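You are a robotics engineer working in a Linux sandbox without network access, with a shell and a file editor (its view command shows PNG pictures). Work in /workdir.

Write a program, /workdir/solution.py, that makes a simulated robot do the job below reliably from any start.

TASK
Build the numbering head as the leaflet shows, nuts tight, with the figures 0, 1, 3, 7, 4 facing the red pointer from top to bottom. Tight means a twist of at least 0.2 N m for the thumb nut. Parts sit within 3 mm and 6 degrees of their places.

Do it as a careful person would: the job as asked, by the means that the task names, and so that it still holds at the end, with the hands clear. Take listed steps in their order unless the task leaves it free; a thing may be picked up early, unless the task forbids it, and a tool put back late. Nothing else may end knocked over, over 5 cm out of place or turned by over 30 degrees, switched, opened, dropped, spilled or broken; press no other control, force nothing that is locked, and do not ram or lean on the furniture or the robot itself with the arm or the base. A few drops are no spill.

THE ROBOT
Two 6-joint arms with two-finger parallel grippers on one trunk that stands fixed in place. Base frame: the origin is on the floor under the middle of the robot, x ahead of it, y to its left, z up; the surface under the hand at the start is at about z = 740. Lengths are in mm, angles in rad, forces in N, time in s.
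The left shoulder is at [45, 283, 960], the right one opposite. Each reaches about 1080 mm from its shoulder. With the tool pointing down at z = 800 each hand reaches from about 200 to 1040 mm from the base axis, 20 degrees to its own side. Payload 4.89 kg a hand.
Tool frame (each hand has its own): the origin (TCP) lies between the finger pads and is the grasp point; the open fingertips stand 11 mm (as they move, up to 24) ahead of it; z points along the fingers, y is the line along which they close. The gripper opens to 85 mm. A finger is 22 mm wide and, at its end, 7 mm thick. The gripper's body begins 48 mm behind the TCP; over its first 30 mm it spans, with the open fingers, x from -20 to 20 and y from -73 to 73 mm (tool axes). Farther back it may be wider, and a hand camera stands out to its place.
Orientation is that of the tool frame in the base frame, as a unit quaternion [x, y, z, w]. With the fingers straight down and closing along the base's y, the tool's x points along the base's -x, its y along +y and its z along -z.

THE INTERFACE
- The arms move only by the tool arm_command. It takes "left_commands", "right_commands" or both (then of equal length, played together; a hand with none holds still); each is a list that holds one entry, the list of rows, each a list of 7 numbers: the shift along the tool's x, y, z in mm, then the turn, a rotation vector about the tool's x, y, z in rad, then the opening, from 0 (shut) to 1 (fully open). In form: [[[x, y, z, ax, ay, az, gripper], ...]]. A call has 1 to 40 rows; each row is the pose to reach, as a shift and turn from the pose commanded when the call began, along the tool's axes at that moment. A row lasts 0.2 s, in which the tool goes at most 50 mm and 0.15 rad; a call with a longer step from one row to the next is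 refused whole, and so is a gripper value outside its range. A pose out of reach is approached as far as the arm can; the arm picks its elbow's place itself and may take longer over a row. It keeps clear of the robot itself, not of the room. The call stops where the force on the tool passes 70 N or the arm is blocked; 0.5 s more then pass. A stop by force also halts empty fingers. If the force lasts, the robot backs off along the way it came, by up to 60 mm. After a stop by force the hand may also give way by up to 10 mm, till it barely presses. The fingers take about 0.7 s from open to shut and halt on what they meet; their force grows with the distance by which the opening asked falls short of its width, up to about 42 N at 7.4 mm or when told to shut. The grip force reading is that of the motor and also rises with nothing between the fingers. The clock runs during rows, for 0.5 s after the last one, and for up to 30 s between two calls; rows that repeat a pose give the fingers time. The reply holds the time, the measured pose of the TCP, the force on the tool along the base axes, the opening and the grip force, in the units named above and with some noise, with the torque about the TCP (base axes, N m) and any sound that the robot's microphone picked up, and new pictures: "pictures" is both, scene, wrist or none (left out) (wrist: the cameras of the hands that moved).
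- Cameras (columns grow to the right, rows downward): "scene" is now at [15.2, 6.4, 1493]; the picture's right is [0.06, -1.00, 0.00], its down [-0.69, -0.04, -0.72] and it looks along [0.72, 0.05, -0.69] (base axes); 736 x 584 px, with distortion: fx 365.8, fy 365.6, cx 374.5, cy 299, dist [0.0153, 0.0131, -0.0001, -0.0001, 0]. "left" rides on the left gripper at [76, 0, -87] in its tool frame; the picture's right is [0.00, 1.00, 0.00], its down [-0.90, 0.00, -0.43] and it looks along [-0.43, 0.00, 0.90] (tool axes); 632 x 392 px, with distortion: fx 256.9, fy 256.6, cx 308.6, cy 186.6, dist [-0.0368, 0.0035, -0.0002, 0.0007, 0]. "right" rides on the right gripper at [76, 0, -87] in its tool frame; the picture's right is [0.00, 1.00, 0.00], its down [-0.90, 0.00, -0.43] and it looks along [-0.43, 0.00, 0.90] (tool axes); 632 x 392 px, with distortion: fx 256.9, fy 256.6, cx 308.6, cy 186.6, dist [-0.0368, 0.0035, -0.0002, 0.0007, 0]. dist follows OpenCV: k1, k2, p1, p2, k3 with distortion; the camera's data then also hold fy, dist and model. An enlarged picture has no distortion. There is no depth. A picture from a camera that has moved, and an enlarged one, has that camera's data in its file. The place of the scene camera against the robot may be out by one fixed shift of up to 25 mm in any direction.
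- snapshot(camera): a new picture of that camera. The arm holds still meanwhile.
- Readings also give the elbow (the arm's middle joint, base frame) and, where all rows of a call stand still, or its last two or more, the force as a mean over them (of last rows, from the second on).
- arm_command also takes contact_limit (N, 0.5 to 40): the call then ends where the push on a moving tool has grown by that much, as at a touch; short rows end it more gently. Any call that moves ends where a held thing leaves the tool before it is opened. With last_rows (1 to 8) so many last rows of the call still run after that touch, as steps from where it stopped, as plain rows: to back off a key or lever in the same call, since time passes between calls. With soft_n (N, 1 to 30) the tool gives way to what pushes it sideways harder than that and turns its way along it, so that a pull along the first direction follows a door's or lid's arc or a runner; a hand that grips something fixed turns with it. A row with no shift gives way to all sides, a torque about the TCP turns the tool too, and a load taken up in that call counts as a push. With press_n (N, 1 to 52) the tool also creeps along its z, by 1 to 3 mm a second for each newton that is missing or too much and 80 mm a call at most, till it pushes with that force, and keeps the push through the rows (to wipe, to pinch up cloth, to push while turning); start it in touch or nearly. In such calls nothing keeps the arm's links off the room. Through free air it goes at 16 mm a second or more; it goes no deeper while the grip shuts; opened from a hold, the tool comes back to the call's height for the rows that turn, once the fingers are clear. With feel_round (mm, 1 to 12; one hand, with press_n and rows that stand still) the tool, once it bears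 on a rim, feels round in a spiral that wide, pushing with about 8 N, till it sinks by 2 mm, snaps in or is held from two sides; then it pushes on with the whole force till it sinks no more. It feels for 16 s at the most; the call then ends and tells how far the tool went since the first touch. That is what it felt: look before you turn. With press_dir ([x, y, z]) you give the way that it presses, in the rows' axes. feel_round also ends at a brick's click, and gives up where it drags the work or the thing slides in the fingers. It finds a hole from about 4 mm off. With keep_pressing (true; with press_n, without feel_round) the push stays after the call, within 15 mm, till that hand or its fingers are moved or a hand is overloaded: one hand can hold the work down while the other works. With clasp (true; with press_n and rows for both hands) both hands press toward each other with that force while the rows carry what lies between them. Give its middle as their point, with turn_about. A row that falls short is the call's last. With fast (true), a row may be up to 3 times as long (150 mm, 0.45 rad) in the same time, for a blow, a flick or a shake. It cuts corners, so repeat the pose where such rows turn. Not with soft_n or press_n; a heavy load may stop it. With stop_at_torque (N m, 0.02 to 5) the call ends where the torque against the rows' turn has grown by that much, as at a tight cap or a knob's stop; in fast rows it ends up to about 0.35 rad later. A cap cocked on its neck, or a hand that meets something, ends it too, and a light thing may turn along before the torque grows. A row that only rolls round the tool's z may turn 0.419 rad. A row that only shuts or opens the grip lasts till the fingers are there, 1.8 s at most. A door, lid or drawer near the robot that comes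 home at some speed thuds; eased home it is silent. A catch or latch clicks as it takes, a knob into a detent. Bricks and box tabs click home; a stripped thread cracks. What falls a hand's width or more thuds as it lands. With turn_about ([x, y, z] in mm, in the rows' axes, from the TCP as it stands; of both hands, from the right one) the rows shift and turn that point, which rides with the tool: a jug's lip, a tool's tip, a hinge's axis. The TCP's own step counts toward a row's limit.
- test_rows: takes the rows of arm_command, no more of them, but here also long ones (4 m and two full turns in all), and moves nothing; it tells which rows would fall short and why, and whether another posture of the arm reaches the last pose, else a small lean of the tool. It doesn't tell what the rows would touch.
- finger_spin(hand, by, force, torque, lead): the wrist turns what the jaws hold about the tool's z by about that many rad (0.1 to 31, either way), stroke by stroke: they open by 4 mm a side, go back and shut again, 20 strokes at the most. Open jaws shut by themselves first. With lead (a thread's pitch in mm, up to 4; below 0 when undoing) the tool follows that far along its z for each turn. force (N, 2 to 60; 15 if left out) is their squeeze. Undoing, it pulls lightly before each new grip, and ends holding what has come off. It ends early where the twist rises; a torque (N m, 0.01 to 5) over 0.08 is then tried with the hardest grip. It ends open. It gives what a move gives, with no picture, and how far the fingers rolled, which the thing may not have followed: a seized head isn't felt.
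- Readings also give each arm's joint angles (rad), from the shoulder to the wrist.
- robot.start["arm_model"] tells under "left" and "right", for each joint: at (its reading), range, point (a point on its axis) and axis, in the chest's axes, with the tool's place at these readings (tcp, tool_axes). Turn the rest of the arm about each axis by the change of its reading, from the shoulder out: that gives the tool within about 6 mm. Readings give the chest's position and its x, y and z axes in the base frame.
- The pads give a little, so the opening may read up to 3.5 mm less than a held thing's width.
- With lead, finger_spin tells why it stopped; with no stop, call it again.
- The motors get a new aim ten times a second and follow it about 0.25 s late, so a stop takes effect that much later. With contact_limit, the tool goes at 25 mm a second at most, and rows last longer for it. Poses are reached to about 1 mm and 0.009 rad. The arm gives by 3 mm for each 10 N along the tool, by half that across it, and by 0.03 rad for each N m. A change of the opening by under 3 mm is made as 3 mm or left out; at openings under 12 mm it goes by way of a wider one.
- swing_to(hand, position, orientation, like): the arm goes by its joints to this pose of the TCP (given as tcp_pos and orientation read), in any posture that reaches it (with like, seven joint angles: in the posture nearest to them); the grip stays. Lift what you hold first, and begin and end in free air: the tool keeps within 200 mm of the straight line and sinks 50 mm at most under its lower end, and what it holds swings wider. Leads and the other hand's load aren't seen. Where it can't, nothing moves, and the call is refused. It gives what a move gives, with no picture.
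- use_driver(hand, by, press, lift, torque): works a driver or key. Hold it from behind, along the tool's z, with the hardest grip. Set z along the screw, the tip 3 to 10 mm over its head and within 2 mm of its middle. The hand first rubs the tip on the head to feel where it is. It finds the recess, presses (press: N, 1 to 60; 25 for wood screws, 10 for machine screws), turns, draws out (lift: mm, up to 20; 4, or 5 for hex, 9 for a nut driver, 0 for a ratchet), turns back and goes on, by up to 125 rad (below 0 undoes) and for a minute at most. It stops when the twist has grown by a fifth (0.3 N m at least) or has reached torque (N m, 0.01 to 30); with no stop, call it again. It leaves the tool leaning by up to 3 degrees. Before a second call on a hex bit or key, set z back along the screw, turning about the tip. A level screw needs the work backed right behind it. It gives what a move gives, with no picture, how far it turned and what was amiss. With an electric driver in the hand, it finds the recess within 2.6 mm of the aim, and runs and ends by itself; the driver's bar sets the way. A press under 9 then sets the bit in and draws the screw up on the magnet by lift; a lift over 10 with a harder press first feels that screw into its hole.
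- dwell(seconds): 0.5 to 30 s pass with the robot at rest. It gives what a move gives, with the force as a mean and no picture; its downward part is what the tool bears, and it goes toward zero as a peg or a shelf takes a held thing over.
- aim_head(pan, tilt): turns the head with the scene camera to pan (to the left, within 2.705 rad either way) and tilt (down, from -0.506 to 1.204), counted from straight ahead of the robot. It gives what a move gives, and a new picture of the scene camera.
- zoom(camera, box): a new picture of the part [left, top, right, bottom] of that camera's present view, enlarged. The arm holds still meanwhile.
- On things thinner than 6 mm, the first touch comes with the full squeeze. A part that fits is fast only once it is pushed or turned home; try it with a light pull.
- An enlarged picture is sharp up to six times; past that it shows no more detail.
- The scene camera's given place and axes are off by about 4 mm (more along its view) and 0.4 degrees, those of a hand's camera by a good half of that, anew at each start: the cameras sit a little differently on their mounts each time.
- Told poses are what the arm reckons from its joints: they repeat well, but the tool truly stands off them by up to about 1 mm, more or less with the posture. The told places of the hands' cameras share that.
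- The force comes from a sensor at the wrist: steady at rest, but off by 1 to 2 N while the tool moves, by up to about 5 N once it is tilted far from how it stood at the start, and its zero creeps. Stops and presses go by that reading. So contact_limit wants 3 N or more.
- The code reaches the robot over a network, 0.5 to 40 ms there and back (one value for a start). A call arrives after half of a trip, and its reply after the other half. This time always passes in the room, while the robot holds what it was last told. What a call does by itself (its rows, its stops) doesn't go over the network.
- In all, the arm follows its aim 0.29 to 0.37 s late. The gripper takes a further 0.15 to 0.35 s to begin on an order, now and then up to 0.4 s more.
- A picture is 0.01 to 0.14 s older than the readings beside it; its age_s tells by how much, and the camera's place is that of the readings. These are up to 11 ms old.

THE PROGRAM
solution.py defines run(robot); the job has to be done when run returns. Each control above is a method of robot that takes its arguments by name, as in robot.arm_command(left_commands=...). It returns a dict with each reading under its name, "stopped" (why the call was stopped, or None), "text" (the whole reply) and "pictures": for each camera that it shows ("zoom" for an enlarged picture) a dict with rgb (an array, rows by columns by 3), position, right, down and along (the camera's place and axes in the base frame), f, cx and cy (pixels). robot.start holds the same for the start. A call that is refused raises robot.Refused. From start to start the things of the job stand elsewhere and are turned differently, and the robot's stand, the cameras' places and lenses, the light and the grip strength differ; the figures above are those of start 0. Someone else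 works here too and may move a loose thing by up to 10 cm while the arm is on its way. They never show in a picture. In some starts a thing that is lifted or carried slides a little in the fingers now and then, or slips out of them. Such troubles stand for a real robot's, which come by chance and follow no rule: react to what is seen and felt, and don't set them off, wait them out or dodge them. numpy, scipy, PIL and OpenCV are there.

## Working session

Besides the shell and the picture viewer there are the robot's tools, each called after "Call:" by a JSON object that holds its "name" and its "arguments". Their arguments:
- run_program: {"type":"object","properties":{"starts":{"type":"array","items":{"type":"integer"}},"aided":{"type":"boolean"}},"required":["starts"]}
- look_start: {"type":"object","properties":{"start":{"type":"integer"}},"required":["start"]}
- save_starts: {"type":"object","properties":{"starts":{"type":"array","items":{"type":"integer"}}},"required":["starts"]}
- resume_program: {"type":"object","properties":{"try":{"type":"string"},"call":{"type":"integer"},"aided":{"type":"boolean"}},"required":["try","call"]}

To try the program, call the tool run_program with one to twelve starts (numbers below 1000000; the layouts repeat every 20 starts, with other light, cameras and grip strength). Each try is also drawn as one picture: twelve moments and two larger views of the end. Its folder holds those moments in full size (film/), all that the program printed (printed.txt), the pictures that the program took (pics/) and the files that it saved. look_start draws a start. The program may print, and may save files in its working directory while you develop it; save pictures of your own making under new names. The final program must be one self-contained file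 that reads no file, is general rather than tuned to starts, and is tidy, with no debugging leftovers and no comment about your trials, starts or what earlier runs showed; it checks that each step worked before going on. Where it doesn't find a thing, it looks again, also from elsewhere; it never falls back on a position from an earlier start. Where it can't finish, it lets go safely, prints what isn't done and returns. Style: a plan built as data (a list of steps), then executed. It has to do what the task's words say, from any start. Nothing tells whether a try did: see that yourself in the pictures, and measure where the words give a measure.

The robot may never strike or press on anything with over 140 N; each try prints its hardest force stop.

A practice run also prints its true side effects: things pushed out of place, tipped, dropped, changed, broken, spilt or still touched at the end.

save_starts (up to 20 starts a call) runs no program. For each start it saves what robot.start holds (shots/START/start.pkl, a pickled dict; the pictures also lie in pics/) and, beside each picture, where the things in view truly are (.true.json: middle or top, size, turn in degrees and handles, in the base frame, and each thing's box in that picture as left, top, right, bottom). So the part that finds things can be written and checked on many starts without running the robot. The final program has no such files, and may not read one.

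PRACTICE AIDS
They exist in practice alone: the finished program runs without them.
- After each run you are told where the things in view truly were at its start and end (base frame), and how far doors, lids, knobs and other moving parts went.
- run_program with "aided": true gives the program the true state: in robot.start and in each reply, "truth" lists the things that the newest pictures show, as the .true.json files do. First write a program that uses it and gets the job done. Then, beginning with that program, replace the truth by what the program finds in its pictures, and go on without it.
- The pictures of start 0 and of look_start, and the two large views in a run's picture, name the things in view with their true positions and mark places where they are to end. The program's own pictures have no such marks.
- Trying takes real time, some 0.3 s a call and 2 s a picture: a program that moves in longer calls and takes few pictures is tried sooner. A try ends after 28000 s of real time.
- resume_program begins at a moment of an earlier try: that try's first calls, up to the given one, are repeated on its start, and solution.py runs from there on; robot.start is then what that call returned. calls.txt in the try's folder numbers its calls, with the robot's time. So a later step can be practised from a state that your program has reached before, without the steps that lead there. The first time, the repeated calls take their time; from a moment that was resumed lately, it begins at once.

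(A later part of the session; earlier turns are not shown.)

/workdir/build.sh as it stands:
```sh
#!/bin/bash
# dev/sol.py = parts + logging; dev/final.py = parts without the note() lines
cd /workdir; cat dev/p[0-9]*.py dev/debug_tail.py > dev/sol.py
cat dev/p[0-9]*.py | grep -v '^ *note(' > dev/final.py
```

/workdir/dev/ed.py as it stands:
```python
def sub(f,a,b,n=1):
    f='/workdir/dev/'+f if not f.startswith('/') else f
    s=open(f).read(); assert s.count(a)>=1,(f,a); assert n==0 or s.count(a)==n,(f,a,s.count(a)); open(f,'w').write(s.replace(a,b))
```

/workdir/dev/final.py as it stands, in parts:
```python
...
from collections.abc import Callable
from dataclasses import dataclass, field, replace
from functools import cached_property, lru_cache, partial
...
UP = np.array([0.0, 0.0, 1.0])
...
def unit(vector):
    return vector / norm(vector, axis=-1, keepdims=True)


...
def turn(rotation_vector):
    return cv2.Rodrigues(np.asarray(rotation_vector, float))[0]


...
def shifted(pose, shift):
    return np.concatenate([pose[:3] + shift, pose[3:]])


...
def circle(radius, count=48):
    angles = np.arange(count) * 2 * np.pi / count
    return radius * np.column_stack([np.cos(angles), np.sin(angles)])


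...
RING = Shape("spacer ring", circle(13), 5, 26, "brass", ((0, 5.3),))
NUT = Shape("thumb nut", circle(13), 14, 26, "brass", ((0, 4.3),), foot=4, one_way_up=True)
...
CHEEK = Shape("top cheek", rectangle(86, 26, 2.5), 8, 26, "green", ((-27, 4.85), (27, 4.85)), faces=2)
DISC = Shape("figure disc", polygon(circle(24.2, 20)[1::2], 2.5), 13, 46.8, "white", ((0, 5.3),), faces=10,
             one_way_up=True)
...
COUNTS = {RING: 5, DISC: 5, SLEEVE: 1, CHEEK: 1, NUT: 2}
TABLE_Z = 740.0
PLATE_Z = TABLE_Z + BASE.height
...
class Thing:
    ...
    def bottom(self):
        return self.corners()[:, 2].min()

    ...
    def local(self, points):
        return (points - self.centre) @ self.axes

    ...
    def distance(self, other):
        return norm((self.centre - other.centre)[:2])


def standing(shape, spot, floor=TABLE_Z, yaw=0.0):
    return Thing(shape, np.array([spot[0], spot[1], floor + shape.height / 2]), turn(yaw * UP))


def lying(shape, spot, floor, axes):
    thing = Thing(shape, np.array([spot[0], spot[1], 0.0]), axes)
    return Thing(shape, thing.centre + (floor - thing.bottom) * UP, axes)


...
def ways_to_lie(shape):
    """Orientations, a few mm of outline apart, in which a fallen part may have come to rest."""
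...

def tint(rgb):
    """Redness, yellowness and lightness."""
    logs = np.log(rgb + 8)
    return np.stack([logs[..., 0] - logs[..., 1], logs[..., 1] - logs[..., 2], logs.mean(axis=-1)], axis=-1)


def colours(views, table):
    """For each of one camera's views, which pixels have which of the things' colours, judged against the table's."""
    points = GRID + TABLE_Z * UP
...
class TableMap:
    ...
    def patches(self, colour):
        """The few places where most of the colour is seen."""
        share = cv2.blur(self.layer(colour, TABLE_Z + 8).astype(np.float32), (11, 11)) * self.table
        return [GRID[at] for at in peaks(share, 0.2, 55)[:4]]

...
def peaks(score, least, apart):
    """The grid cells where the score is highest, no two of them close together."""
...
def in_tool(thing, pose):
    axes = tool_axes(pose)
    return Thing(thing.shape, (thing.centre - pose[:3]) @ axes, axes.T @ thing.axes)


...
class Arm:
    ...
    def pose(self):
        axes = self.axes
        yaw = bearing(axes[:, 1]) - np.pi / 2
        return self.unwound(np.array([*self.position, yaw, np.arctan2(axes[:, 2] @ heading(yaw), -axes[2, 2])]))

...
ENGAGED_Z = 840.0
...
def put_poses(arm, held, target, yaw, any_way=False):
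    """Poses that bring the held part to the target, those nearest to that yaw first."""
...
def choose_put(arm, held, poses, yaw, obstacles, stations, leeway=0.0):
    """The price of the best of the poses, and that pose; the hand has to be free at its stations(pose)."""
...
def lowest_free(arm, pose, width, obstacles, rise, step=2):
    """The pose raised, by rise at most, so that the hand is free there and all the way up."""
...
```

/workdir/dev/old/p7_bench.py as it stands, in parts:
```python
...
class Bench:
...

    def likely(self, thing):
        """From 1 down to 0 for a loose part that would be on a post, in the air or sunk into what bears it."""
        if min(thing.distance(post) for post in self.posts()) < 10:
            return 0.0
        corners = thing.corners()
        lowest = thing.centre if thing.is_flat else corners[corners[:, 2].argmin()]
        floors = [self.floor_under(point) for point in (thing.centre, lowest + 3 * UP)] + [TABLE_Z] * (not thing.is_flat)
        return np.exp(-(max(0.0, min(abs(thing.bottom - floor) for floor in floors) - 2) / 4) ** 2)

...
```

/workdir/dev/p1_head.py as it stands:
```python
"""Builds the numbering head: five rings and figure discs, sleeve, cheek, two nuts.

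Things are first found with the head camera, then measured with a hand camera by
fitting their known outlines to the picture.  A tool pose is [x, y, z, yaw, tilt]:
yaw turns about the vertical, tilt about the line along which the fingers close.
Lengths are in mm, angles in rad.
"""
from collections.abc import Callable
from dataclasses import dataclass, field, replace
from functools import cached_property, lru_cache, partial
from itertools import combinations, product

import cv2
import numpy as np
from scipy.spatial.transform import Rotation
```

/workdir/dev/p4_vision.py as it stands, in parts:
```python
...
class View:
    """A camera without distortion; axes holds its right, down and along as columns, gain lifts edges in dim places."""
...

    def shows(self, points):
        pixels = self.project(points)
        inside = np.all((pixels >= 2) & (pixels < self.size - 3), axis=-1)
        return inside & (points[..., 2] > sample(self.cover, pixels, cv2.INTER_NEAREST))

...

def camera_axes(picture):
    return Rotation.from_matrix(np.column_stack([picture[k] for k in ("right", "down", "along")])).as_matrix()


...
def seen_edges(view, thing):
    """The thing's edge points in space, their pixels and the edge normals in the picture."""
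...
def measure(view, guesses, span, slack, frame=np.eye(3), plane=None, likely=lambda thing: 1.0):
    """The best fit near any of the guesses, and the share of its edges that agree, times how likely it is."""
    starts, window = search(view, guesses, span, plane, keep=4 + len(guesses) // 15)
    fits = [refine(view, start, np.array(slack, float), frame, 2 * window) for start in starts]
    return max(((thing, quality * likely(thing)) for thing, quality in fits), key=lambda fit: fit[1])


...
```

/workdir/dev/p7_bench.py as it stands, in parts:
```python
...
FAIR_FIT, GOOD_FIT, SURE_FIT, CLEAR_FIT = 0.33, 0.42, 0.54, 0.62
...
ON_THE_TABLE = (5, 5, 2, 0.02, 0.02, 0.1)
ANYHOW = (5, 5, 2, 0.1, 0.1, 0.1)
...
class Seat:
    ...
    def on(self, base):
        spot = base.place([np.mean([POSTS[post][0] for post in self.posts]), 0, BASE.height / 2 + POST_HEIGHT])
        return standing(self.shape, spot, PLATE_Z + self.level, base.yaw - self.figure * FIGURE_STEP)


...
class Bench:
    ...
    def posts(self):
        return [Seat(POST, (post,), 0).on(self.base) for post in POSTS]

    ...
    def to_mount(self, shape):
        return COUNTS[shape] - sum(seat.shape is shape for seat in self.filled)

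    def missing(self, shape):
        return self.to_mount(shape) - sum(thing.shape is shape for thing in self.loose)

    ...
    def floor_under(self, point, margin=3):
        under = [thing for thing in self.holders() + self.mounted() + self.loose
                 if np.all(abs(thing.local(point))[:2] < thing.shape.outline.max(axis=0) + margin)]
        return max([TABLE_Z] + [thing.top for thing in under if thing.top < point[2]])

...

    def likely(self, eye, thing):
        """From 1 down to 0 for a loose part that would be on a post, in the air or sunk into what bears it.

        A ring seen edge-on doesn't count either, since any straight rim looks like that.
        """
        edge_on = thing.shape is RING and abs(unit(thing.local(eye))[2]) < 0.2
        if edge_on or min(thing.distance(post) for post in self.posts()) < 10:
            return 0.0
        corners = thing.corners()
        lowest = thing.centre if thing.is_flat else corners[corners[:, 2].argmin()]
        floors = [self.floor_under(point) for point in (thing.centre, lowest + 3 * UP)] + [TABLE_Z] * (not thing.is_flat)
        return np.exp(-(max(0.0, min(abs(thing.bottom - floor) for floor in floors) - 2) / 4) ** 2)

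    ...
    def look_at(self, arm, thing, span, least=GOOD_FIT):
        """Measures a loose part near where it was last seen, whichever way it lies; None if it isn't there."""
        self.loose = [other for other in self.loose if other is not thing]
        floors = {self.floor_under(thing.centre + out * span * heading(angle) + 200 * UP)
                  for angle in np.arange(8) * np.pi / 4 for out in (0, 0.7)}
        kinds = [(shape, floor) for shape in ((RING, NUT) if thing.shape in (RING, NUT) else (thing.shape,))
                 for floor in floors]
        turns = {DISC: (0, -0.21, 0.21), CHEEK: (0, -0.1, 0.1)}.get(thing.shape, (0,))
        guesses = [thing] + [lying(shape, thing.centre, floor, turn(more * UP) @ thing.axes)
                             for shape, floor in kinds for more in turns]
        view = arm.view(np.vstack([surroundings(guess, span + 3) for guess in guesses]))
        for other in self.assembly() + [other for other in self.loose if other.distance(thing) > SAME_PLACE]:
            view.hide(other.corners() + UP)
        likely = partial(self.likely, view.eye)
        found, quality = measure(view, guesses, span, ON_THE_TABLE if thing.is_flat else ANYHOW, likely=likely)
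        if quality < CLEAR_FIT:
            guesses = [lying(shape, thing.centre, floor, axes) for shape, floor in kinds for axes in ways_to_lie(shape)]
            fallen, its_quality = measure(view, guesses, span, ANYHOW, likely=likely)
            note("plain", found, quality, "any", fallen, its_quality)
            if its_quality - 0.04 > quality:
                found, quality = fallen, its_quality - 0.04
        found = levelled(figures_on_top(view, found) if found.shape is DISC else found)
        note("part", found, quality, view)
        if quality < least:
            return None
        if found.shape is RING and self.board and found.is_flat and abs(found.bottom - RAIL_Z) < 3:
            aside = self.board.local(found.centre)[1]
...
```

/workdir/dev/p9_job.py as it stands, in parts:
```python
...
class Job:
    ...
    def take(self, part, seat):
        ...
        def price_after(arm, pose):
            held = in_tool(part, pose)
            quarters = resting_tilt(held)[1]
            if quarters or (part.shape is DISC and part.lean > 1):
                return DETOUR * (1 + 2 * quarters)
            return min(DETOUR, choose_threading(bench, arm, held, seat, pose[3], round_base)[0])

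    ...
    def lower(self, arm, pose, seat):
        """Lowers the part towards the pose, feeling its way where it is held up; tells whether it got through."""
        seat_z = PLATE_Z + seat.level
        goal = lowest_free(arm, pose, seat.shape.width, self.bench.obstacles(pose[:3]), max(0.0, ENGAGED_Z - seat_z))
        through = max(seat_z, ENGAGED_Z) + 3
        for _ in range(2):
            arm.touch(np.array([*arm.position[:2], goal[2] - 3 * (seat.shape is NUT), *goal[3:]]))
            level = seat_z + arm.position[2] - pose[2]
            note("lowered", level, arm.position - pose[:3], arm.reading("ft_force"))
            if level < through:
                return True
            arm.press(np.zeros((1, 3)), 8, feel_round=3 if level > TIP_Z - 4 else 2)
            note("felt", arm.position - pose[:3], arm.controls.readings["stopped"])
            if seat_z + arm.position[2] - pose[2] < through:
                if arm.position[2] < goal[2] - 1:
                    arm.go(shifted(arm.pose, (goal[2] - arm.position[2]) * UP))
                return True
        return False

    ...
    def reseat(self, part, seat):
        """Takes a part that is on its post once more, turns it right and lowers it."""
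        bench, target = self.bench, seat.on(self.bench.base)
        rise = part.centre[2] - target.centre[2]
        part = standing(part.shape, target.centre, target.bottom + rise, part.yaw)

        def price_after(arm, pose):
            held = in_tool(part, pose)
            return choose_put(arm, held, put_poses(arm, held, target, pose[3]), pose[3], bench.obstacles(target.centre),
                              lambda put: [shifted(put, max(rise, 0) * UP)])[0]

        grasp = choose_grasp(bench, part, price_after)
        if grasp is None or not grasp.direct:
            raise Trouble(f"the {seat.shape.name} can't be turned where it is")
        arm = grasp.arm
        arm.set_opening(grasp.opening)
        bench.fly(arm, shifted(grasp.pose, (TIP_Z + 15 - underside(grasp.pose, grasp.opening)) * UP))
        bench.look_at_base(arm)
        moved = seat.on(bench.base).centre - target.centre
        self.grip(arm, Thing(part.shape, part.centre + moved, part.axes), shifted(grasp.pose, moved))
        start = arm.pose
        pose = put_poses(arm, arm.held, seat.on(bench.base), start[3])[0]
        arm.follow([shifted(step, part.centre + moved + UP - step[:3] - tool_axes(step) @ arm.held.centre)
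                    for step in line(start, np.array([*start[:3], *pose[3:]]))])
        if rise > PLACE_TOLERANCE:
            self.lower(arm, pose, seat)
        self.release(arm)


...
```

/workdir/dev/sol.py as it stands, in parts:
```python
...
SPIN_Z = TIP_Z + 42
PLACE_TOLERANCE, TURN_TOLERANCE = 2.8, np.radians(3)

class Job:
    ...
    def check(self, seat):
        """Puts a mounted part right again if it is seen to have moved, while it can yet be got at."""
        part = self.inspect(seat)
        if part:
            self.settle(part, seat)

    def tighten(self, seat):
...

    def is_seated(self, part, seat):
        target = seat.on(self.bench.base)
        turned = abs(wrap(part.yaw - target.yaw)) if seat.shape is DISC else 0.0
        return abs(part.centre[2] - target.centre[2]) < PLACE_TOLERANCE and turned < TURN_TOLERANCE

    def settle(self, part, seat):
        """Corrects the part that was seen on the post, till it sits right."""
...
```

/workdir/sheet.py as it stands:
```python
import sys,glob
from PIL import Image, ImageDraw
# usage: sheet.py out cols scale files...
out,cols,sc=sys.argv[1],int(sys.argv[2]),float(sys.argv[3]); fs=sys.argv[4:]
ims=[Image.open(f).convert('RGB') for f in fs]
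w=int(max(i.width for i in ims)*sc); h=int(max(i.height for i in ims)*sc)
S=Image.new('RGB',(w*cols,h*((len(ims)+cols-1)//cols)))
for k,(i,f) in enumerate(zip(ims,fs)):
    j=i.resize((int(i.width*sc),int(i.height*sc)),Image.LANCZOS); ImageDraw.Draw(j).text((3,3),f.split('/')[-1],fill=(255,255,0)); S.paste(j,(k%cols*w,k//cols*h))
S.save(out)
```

View /tmp/s.png

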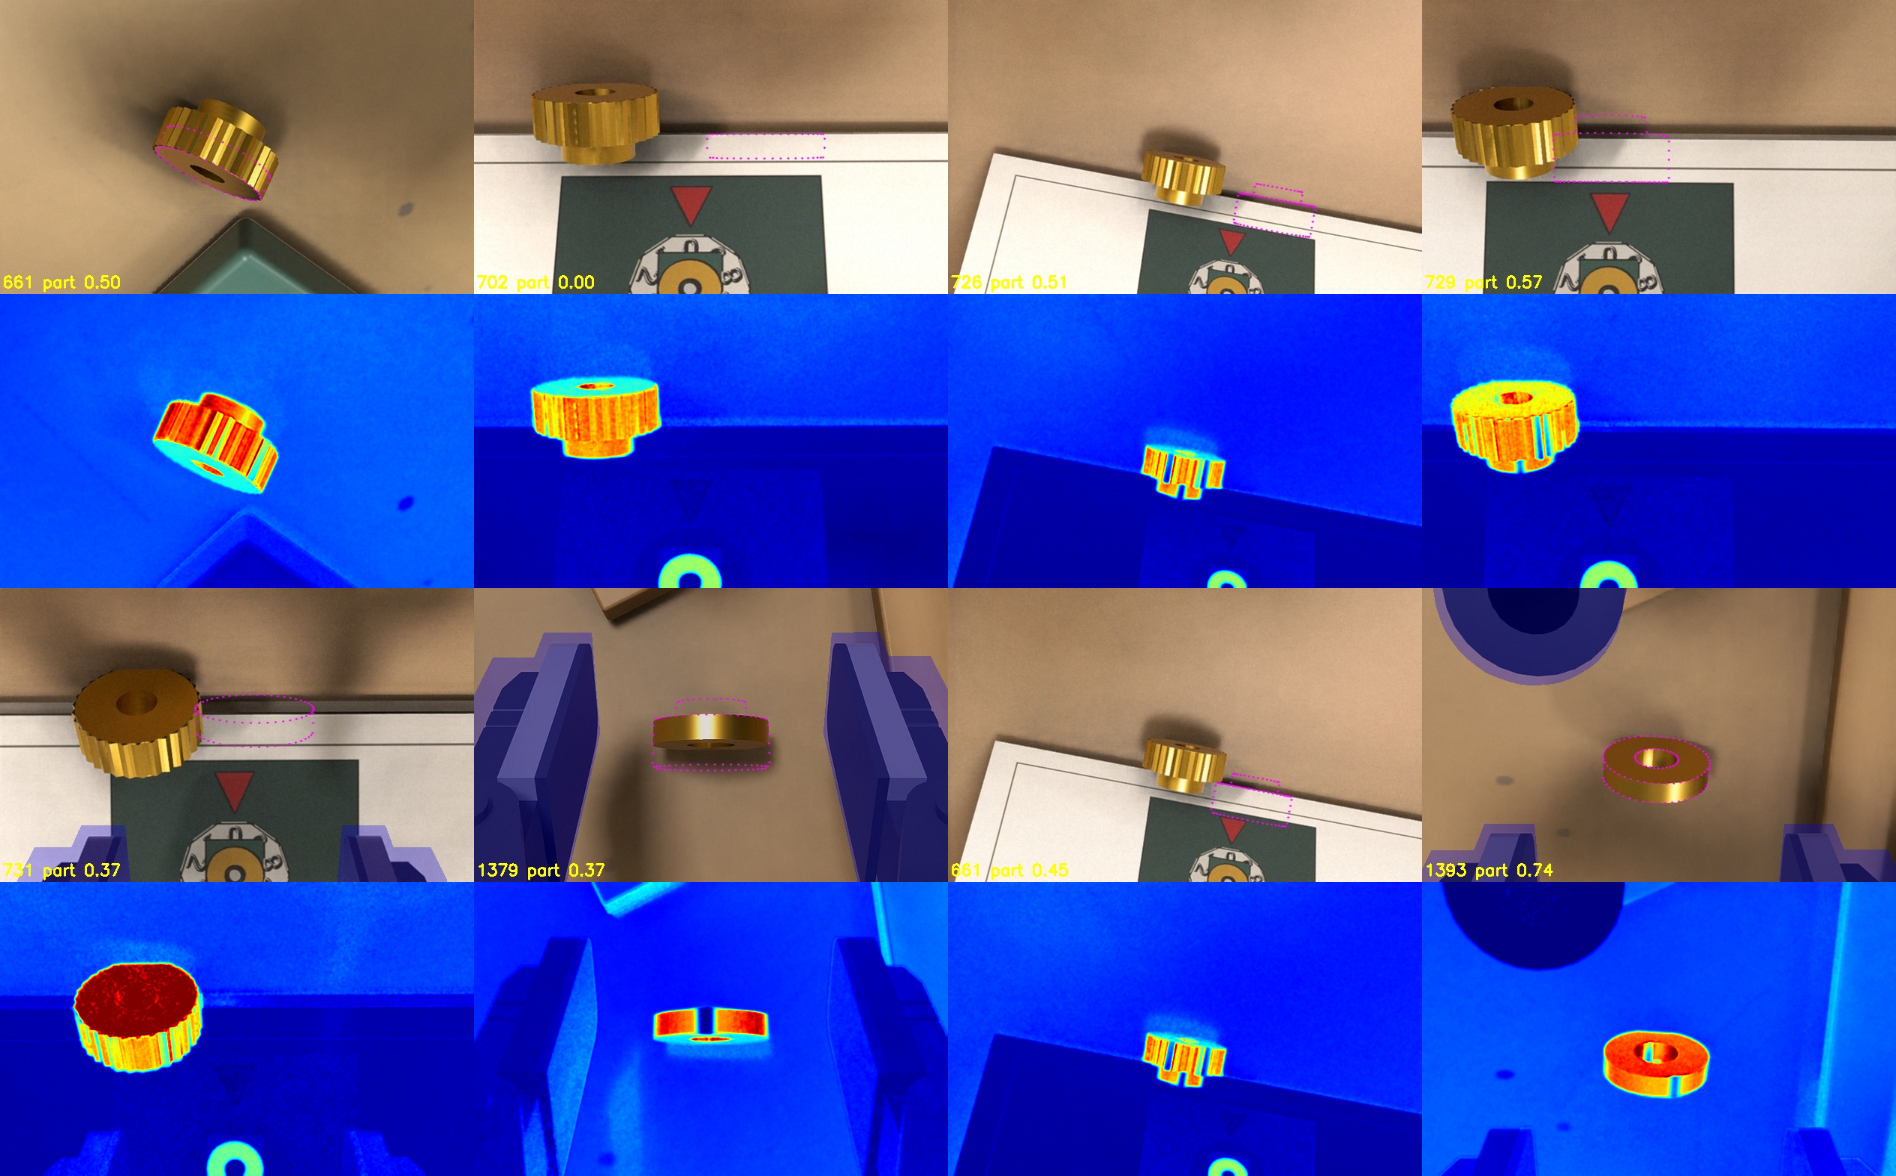

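```bash
cd /workdir && cat > dev/t_brass.py <<'EOF'
import sys,glob,re,cv2,numpy as np
def zooms(d):
    calls=[int(l.split()[0]) for l in open(d+'/calls.txt') if l.split()[-1]=='zoom']
    pics=sorted(glob.glob(d+'/pics/*_zoom.png'),key=lambda p:int(p.split('/')[-1].split('_')[0]))
    return dict(zip(calls,pics)),len(calls),len(pics)
if __name__=='__main__':
  out=[]
  for d in sorted(glob.glob('/workdir/runs/0[123]*_start*')):
    if not glob.glob(d+'/log.txt') or d.split('/')[-1][:3] not in ('018','020','034','035'): continue
    Z,a,b=zooms(d)
    if a!=b: print(d,a,b)
    for l in open(d+'/log.txt'):
        w=l.split()
        if len(w)>4 and w[2]=='part' and w[3][:3] in('rin','nut') and float(w[-1])>0.6:
            n=int(w[0]); f=cv2.imread('%s/fit_%03d_part.jpg'%(d,n))
            if f is None or n not in Z: continue
            raw=cv2.imread(Z[n])[...,::-1].astype(np.float32)
            if raw.shape!=f.shape: continue
            f=f.astype(int); dots=(f[...,0]-f[...,1]>60)&(f[...,2]-f[...,1]>60)
            s=cv2.GaussianBlur(raw,(0,0),1.0); y=np.log((s[...,1]+8)/(s[...,2]+8)); y-=np.median(y)
            row=[]
            for th in (0.15,0.2,0.25,0.3):
                m=((y>th)|(s[...,0]>248)).astype(np.uint8); m=cv2.dilate(m,np.ones((15,15)))
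                row+=[m[dots].mean(),m.mean()]
            out.append((row,d.split('/')[-1],n,w[3][:4]))
  R=np.array([o[0] for o in out]); print(len(R))
  print('edge cover pct 0,1,5,50',np.percentile(R[:,::2],[0,1,5,50],axis=0).round(2).tolist())
  print('area pct 50,90,99',np.percentile(R[:,1::2],[50,90,99],axis=0).round(2).tolist())
  for o in sorted(out,key=lambda o:o[0][4])[:10]: print(np.round(o[0][::2],2),o[1:])
EOF
python3 dev/t_brass.py
```

```text
792
edge cover pct 0,1,5,50 [[0.42, 0.33, 0.18, 0.14], [0.59, 0.54, 0.51, 0.47], [0.99, 0.98, 0.94, 0.91], [1.0, 1.0, 1.0, 1.0]]
area pct 50,90,99 [[0.12, 0.1, 0.09, 0.08], [0.2, 0.13, 0.11, 0.11], [0.31, 0.25, 0.21, 0.18]]
[0.42 0.33 0.18 0.14] ('035_start13', 430, 'ring')
[0.59 0.47 0.38 0.28] ('034_start16', 207, 'ring')
[0.44 0.42 0.4  0.38] ('035_start12', 629, 'ring')
[0.47 0.44 0.4  0.35] ('035_start1', 272, 'ring')
[0.55 0.52 0.43 0.4 ] ('035_start12', 977, 'ring')
[0.49 0.48 0.45 0.44] ('035_start12', 981, 'ring')
[0.56 0.54 0.49 0.45] ('035_start12', 1098, 'ring')
[0.53 0.53 0.5  0.49] ('035_start12', 865, 'ring')
[0.61 0.56 0.51 0.47] ('035_start13', 424, 'ring')
[0.55 0.53 0.51 0.47] ('035_start12', 625, 'ring')
```

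```bash
cd /workdir && python3 sheet.py /tmp/s.png 4 0.7 runs/035_start13/fit_430_part.jpg runs/034_start16/fit_207_part.jpg runs/035_start12/fit_629_part.jpg runs/035_start1/fit_272_part.jpg runs/035_start12/fit_977_part.jpg runs/035_start12/fit_981_part.jpg runs/035_start12/fit_1098_part.jpg runs/035_start13/fit_424_part.jpg
```

```text
(no output)
```

View /tmp/s.png

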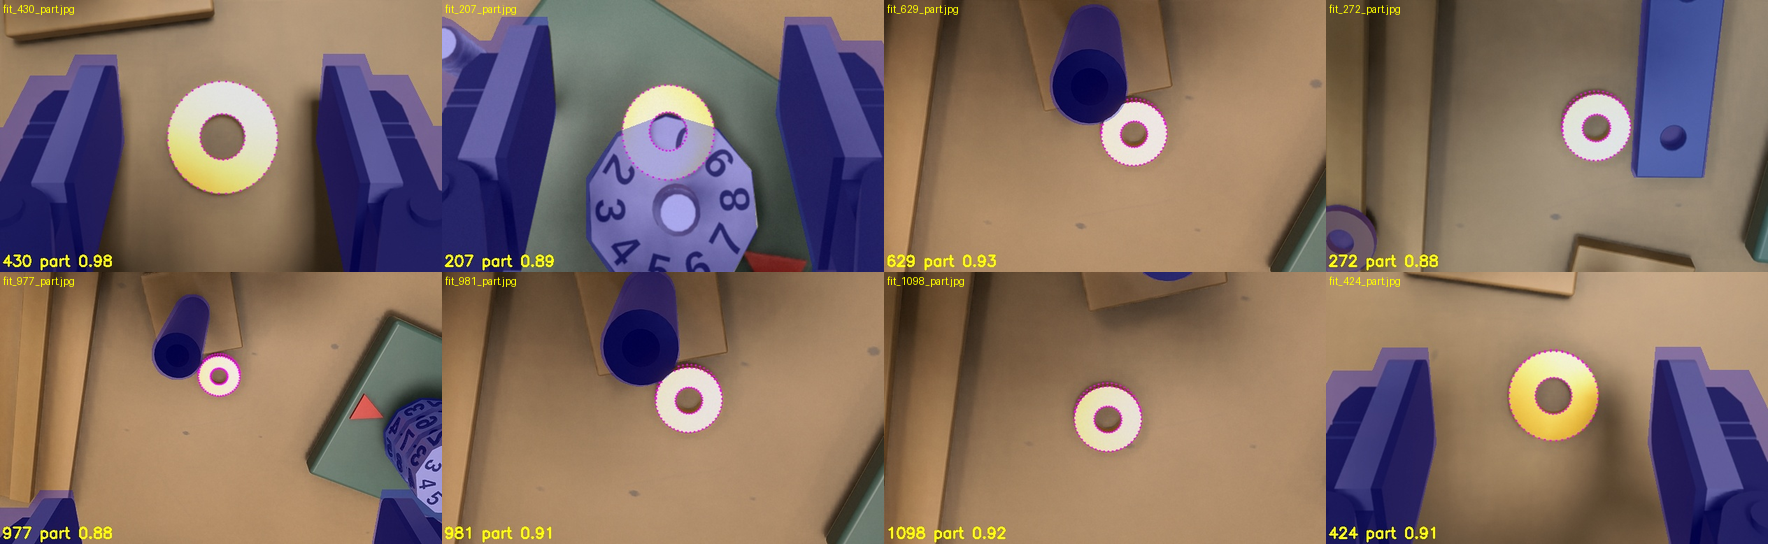

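```bash
cd /workdir/dev && cat > /tmp/e3.py <<'EOF'
import sys; sys.path.insert(0,'/workdir/dev')
from ed import sub
sub('p1_head.py', "from dataclasses import", "from copy import copy\nfrom dataclasses import")
sub('p4_vision.py', '''    def shows(self, points):
''', '''    def brass_only(self):
        """The same view without the edges that have nothing yellow near them."""
        yellow, view = tint(self.smooth)[..., 1], copy(self)
        view.gain = self.gain * cv2.dilate(np.float32(yellow > np.median(yellow) + 0.22), np.ones((15, 15)))
        return view

    def shows(self, points):
''')
sub('p5_survey.py', '''def tint(rgb):
    """Redness, yellowness and lightness."""
    logs = np.log(rgb + 8)
    return np.stack([logs[..., 0] - logs[..., 1], logs[..., 1] - logs[..., 2], logs.mean(axis=-1)], axis=-1)


''', '')
sub('p4_vision.py', '''def camera_axes(picture):
''', '''def tint(rgb):
    """Redness, yellowness and lightness."""
    logs = np.log(rgb + 8)
    return np.stack([logs[..., 0] - logs[..., 1], logs[..., 1] - logs[..., 2], logs.mean(axis=-1)], axis=-1)


def camera_axes(picture):
''')
sub('p5_survey.py', "peaks(share, 0.2, 55)[:4]", "peaks(share, 0.1, 55)[:4]")
sub('p7_bench.py', '''    def likely(self, eye, thing):
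        """From 1 down to 0 for a loose part that would be on a post, in the air or sunk into what bears it.

        A ring seen edge-on doesn't count either, since any straight rim looks like that.
        """
        edge_on = thing.shape is RING and abs(unit(thing.local(eye))[2]) < 0.2
        if edge_on or min(thing.distance(post) for post in self.posts()) < 10:
            return 0.0
        corners = thing.corners()
        lowest = thing.centre if thing.is_flat else corners[corners[:, 2].argmin()]
        floors = [self.floor_under(point) for point in (thing.centre, lowest + 3 * UP)] + [TABLE_Z] * (not thing.is_flat)
        return''', '''    def likely(self, thing):
        """From 1 down to 0 for a loose part that would be on a post, in the air or sunk into what bears it."""
        if min(thing.distance(post) for post in self.posts()) < 10:
            return 0.0
        floors = [self.floor_under(thing.centre, margin) for margin in (3, 13)]
        if not thing.is_flat:
            floors += [TABLE_Z, self.floor_under(min(thing.corners(), key=lambda corner: corner[2]) + 3 * UP)]
        return''')
sub('p7_bench.py', '''        kinds = [(shape, floor) for shape in ((RING, NUT) if thing.shape in (RING, NUT) else (thing.shape,))
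                 for floor in floors]
        turns = {DISC: (0, -0.21, 0.21), CHEEK: (0, -0.1, 0.1)}.get(thing.shape, (0,))
        guesses = [thing] + [lying(shape, thing.centre, floor, turn(more * UP) @ thing.axes)
                             for shape, floor in kinds for more in turns]
''', '''        alike = [shape for shape in COUNTS if shape.colour == thing.shape.colour and self.to_mount(shape)]
        turns = {DISC: (0, -0.21, 0.21), CHEEK: (0, -0.1, 0.1)}.get(thing.shape, (0,))
        guesses = [thing] + [lying(shape, thing.centre, floor, turn(more * UP) @ thing.axes)
                             for shape, floor, more in product(alike, floors, turns)]
''')
sub('p7_bench.py', '''        likely = partial(self.likely, view.eye)
        found, quality = measure(view, guesses, span, ON_THE_TABLE if thing.is_flat else ANYHOW, likely=likely)
        if quality < CLEAR_FIT:
            guesses = [lying(shape, thing.centre, floor, axes) for shape, floor in kinds for axes in ways_to_lie(shape)]
            fallen, its_quality = measure(view, guesses, span, ANYHOW, likely=likely)
''', '''        by_colour = view.brass_only() if thing.shape.colour == "brass" else view
        if thing.is_flat:
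            found, quality = measure(view, guesses, span, ON_THE_TABLE, likely=self.likely)
        else:
            found, quality = measure(by_colour, guesses, span, ANYHOW, likely=self.likely)
        if quality < CLEAR_FIT:
            wanted = [shape for shape in alike if self.missing(shape) > 0] or [thing.shape]
            guesses = [lying(shape, thing.centre, floor, axes)
                       for shape, floor in product(wanted, floors) for axes in ways_to_lie(shape)]
            fallen, its_quality = measure(by_colour, guesses, span, ANYHOW, likely=self.likely)
''')
sub('p9_job.py', '''            held = in_tool(part, pose)
            return choose_put(arm, held, put_poses(arm, held, target, pose[3]), pose[3], bench.obstacles(target.centre),
                              lambda put: [shifted(put, max(rise, 0) * UP)])[0]
''', '''            held = in_tool(part, pose)
            return choose_put(arm, held, put_poses(arm, held, target, pose[3]), pose[3], obstacles,
                              lambda put: [shifted(put, max(rise, 0) * UP)])[0]
''')
sub('p9_job.py', '''        part = standing(part.shape, target.centre, target.bottom + rise, part.yaw)
''', '''        part = standing(part.shape, target.centre, target.bottom + rise, part.yaw)
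        obstacles = bench.obstacles(target.centre, leave_out=target)
''')
sub('p9_job.py', '''        seat_z = PLATE_Z + seat.level
        goal = lowest_free(arm, pose, seat.shape.width, self.bench.obstacles(pose[:3]), max(0.0, ENGAGED_Z - seat_z))
''', '''        seat_z, obstacles = PLATE_Z + seat.level, self.bench.obstacles(pose[:3], leave_out=seat.on(self.bench.base))
        goal = lowest_free(arm, pose, seat.shape.width, obstacles, max(0.0, ENGAGED_Z - seat_z))
''')
EOF
python3 /tmp/e3.py; cd ..; ./build.sh; cat > dev/t_fall.py <<'EOF'
import sys,pickle,time,cv2,numpy as np
sys.path.insert(0,'/workdir/dev')
from final import *
def load(f):
    v=pickle.load(open('/workdir/runs/%s.pkl'%f,'rb'))
    view=View(dict(rgb=v['rgb'],f=v['f'],cx=v['middle'][0],cy=v['middle'][1]),v['eye'],v['axes']); view.cover=v['cover'].astype(np.float32)
    return view,v
def draw(view,thing,text):
    im=view.rgb.copy(); pts,px,_=seen_edges(view,thing)
    for p in px[view.shows(pts)]: cv2.circle(im,(int(round(p[0]*16)),int(round(p[1]*16))),14,(255,0,255),-1,cv2.LINE_AA,4)
    cv2.putText(im,text,(3,380),0,0.7,(255,255,0),2); return cv2.resize(im,(474,294))[...,::-1]
if __name__=='__main__':
  ims=[]
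  for f,shape in [('035_start19/view_661',NUT),('035_start8/view_702',NUT),('035_start8/view_726',NUT),('035_start8/view_729',NUT),('035_start8/view_731',NUT),('035_start12/view_1379',RING),('035_start8/view_661',NUT),('035_start12/view_1393',RING)]:
    view,v=load(f); t=time.time()
    guesses=[lying(shape,v['centre'],TABLE_Z,a) for a in ways_to_lie(shape)]
    th,q=measure(view.brass_only(),guesses,35,ANYHOW,likely=lambda th:np.exp(-(max(0,abs(th.bottom-TABLE_Z)-2)/4)**2))
    print(f,th.centre.round(1),np.degrees(th.lean).round(),th.bottom.round(1),round(q,2),'%.1fs'%(time.time()-t)); ims.append(draw(view,th,'%.2f'%q))
  cv2.imwrite('/tmp/s.png',np.vstack([np.hstack(ims[:4]),np.hstack(ims[4:])]))
EOF
python3 dev/t_fall.py
```

```text
035_start19/view_661 [ 807.  -114.5  751.9] 48.0 737.5 0.55 3.9s
035_start8/view_702 [932.9 -95.4 756.4] 112.0 741.7 0.34 3.1s
035_start8/view_726 [935.1 -97.  754. ] 114.0 739.3 0.52 3.7s
035_start8/view_729 [933.7 -96.2 754.1] 108.0 739.6 0.58 3.2s
035_start8/view_731 [935.1 -96.2 752.9] 107.0 738.4 0.62 3.1s
035_start12/view_1379 [ 691.5 -116.   752.2] 90.0 739.2 0.85 1.3s
035_start8/view_661 [933.  -95.9 755.1] 111.0 740.4 0.44 3.6s
035_start12/view_1393 [ 691.5 -116.1  751.9] 90.0 738.9 0.78 1.6s
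```

View /tmp/s.png

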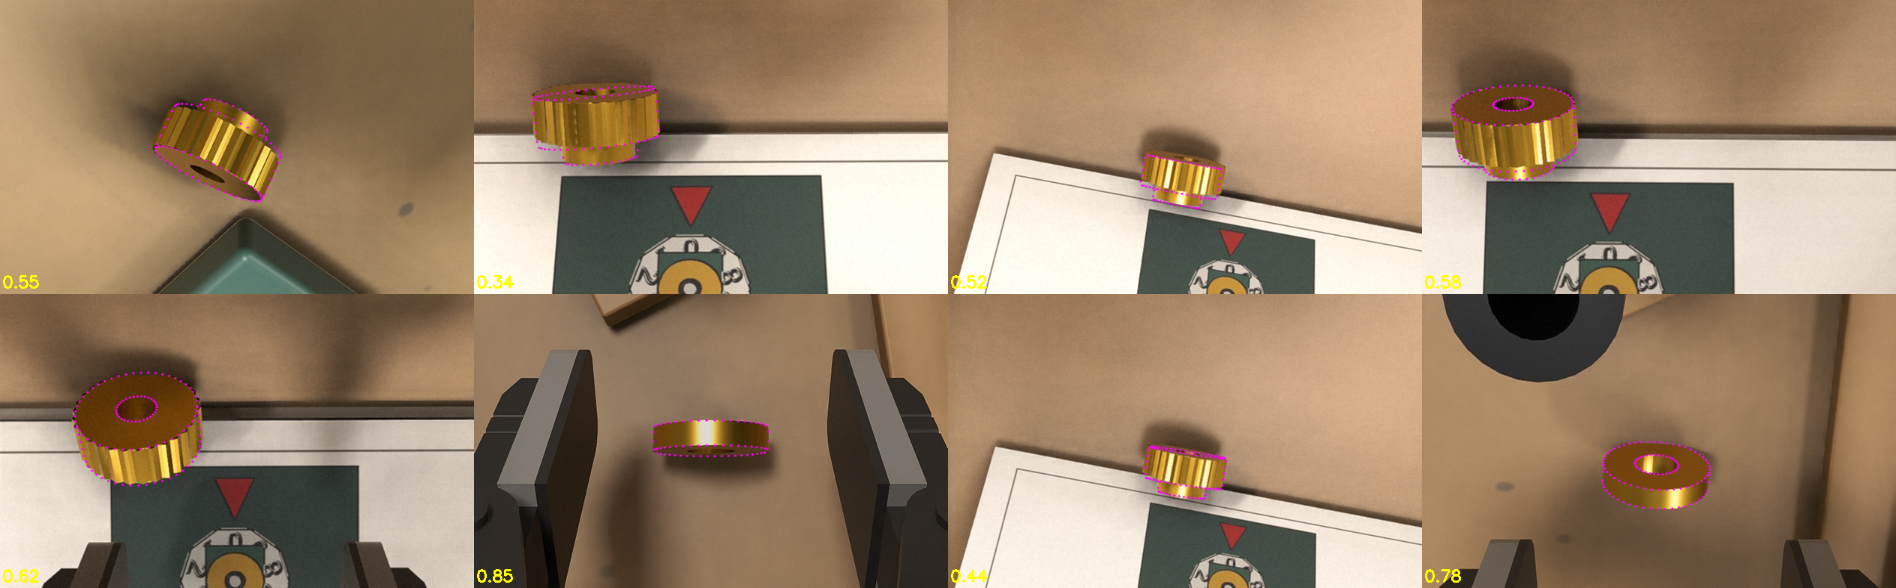

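```bash
cd /workdir/dev && cat > /tmp/e4.py <<'EOF'
import sys; sys.path.insert(0,'/workdir/dev')
from ed import sub
sub('p9_job.py', "PLACE_TOLERANCE, TURN_TOLERANCE = 2.8, np.radians(3)", "PLACE_TOLERANCE, TURN_TOLERANCE, LATER_TURN_TOLERANCE = 2.8, np.radians(3), np.radians(4.7)")
sub('p9_job.py', '''        if part:
            self.settle(part, seat)
''', '''        if part and not self.is_seated(part, seat, LATER_TURN_TOLERANCE):
            self.settle(part, seat)
''')
sub('p9_job.py', "def is_seated(self, part, seat):", "def is_seated(self, part, seat, turn_tolerance=TURN_TOLERANCE):")
sub('p9_job.py', "and turned < TURN_TOLERANCE", "and turned < turn_tolerance")
EOF
python3 /tmp/e4.py; cd ..; ./build.sh; cp dev/sol.py solution.py; python3 dev/offline.py 3 2>&1 | tail -5
```

```text
3 [672, 472] [1071.  194.] L9 L-9 R27 L-9 R27 L9 R27 L9 R27 L9* R18 L0 L0 R27
```

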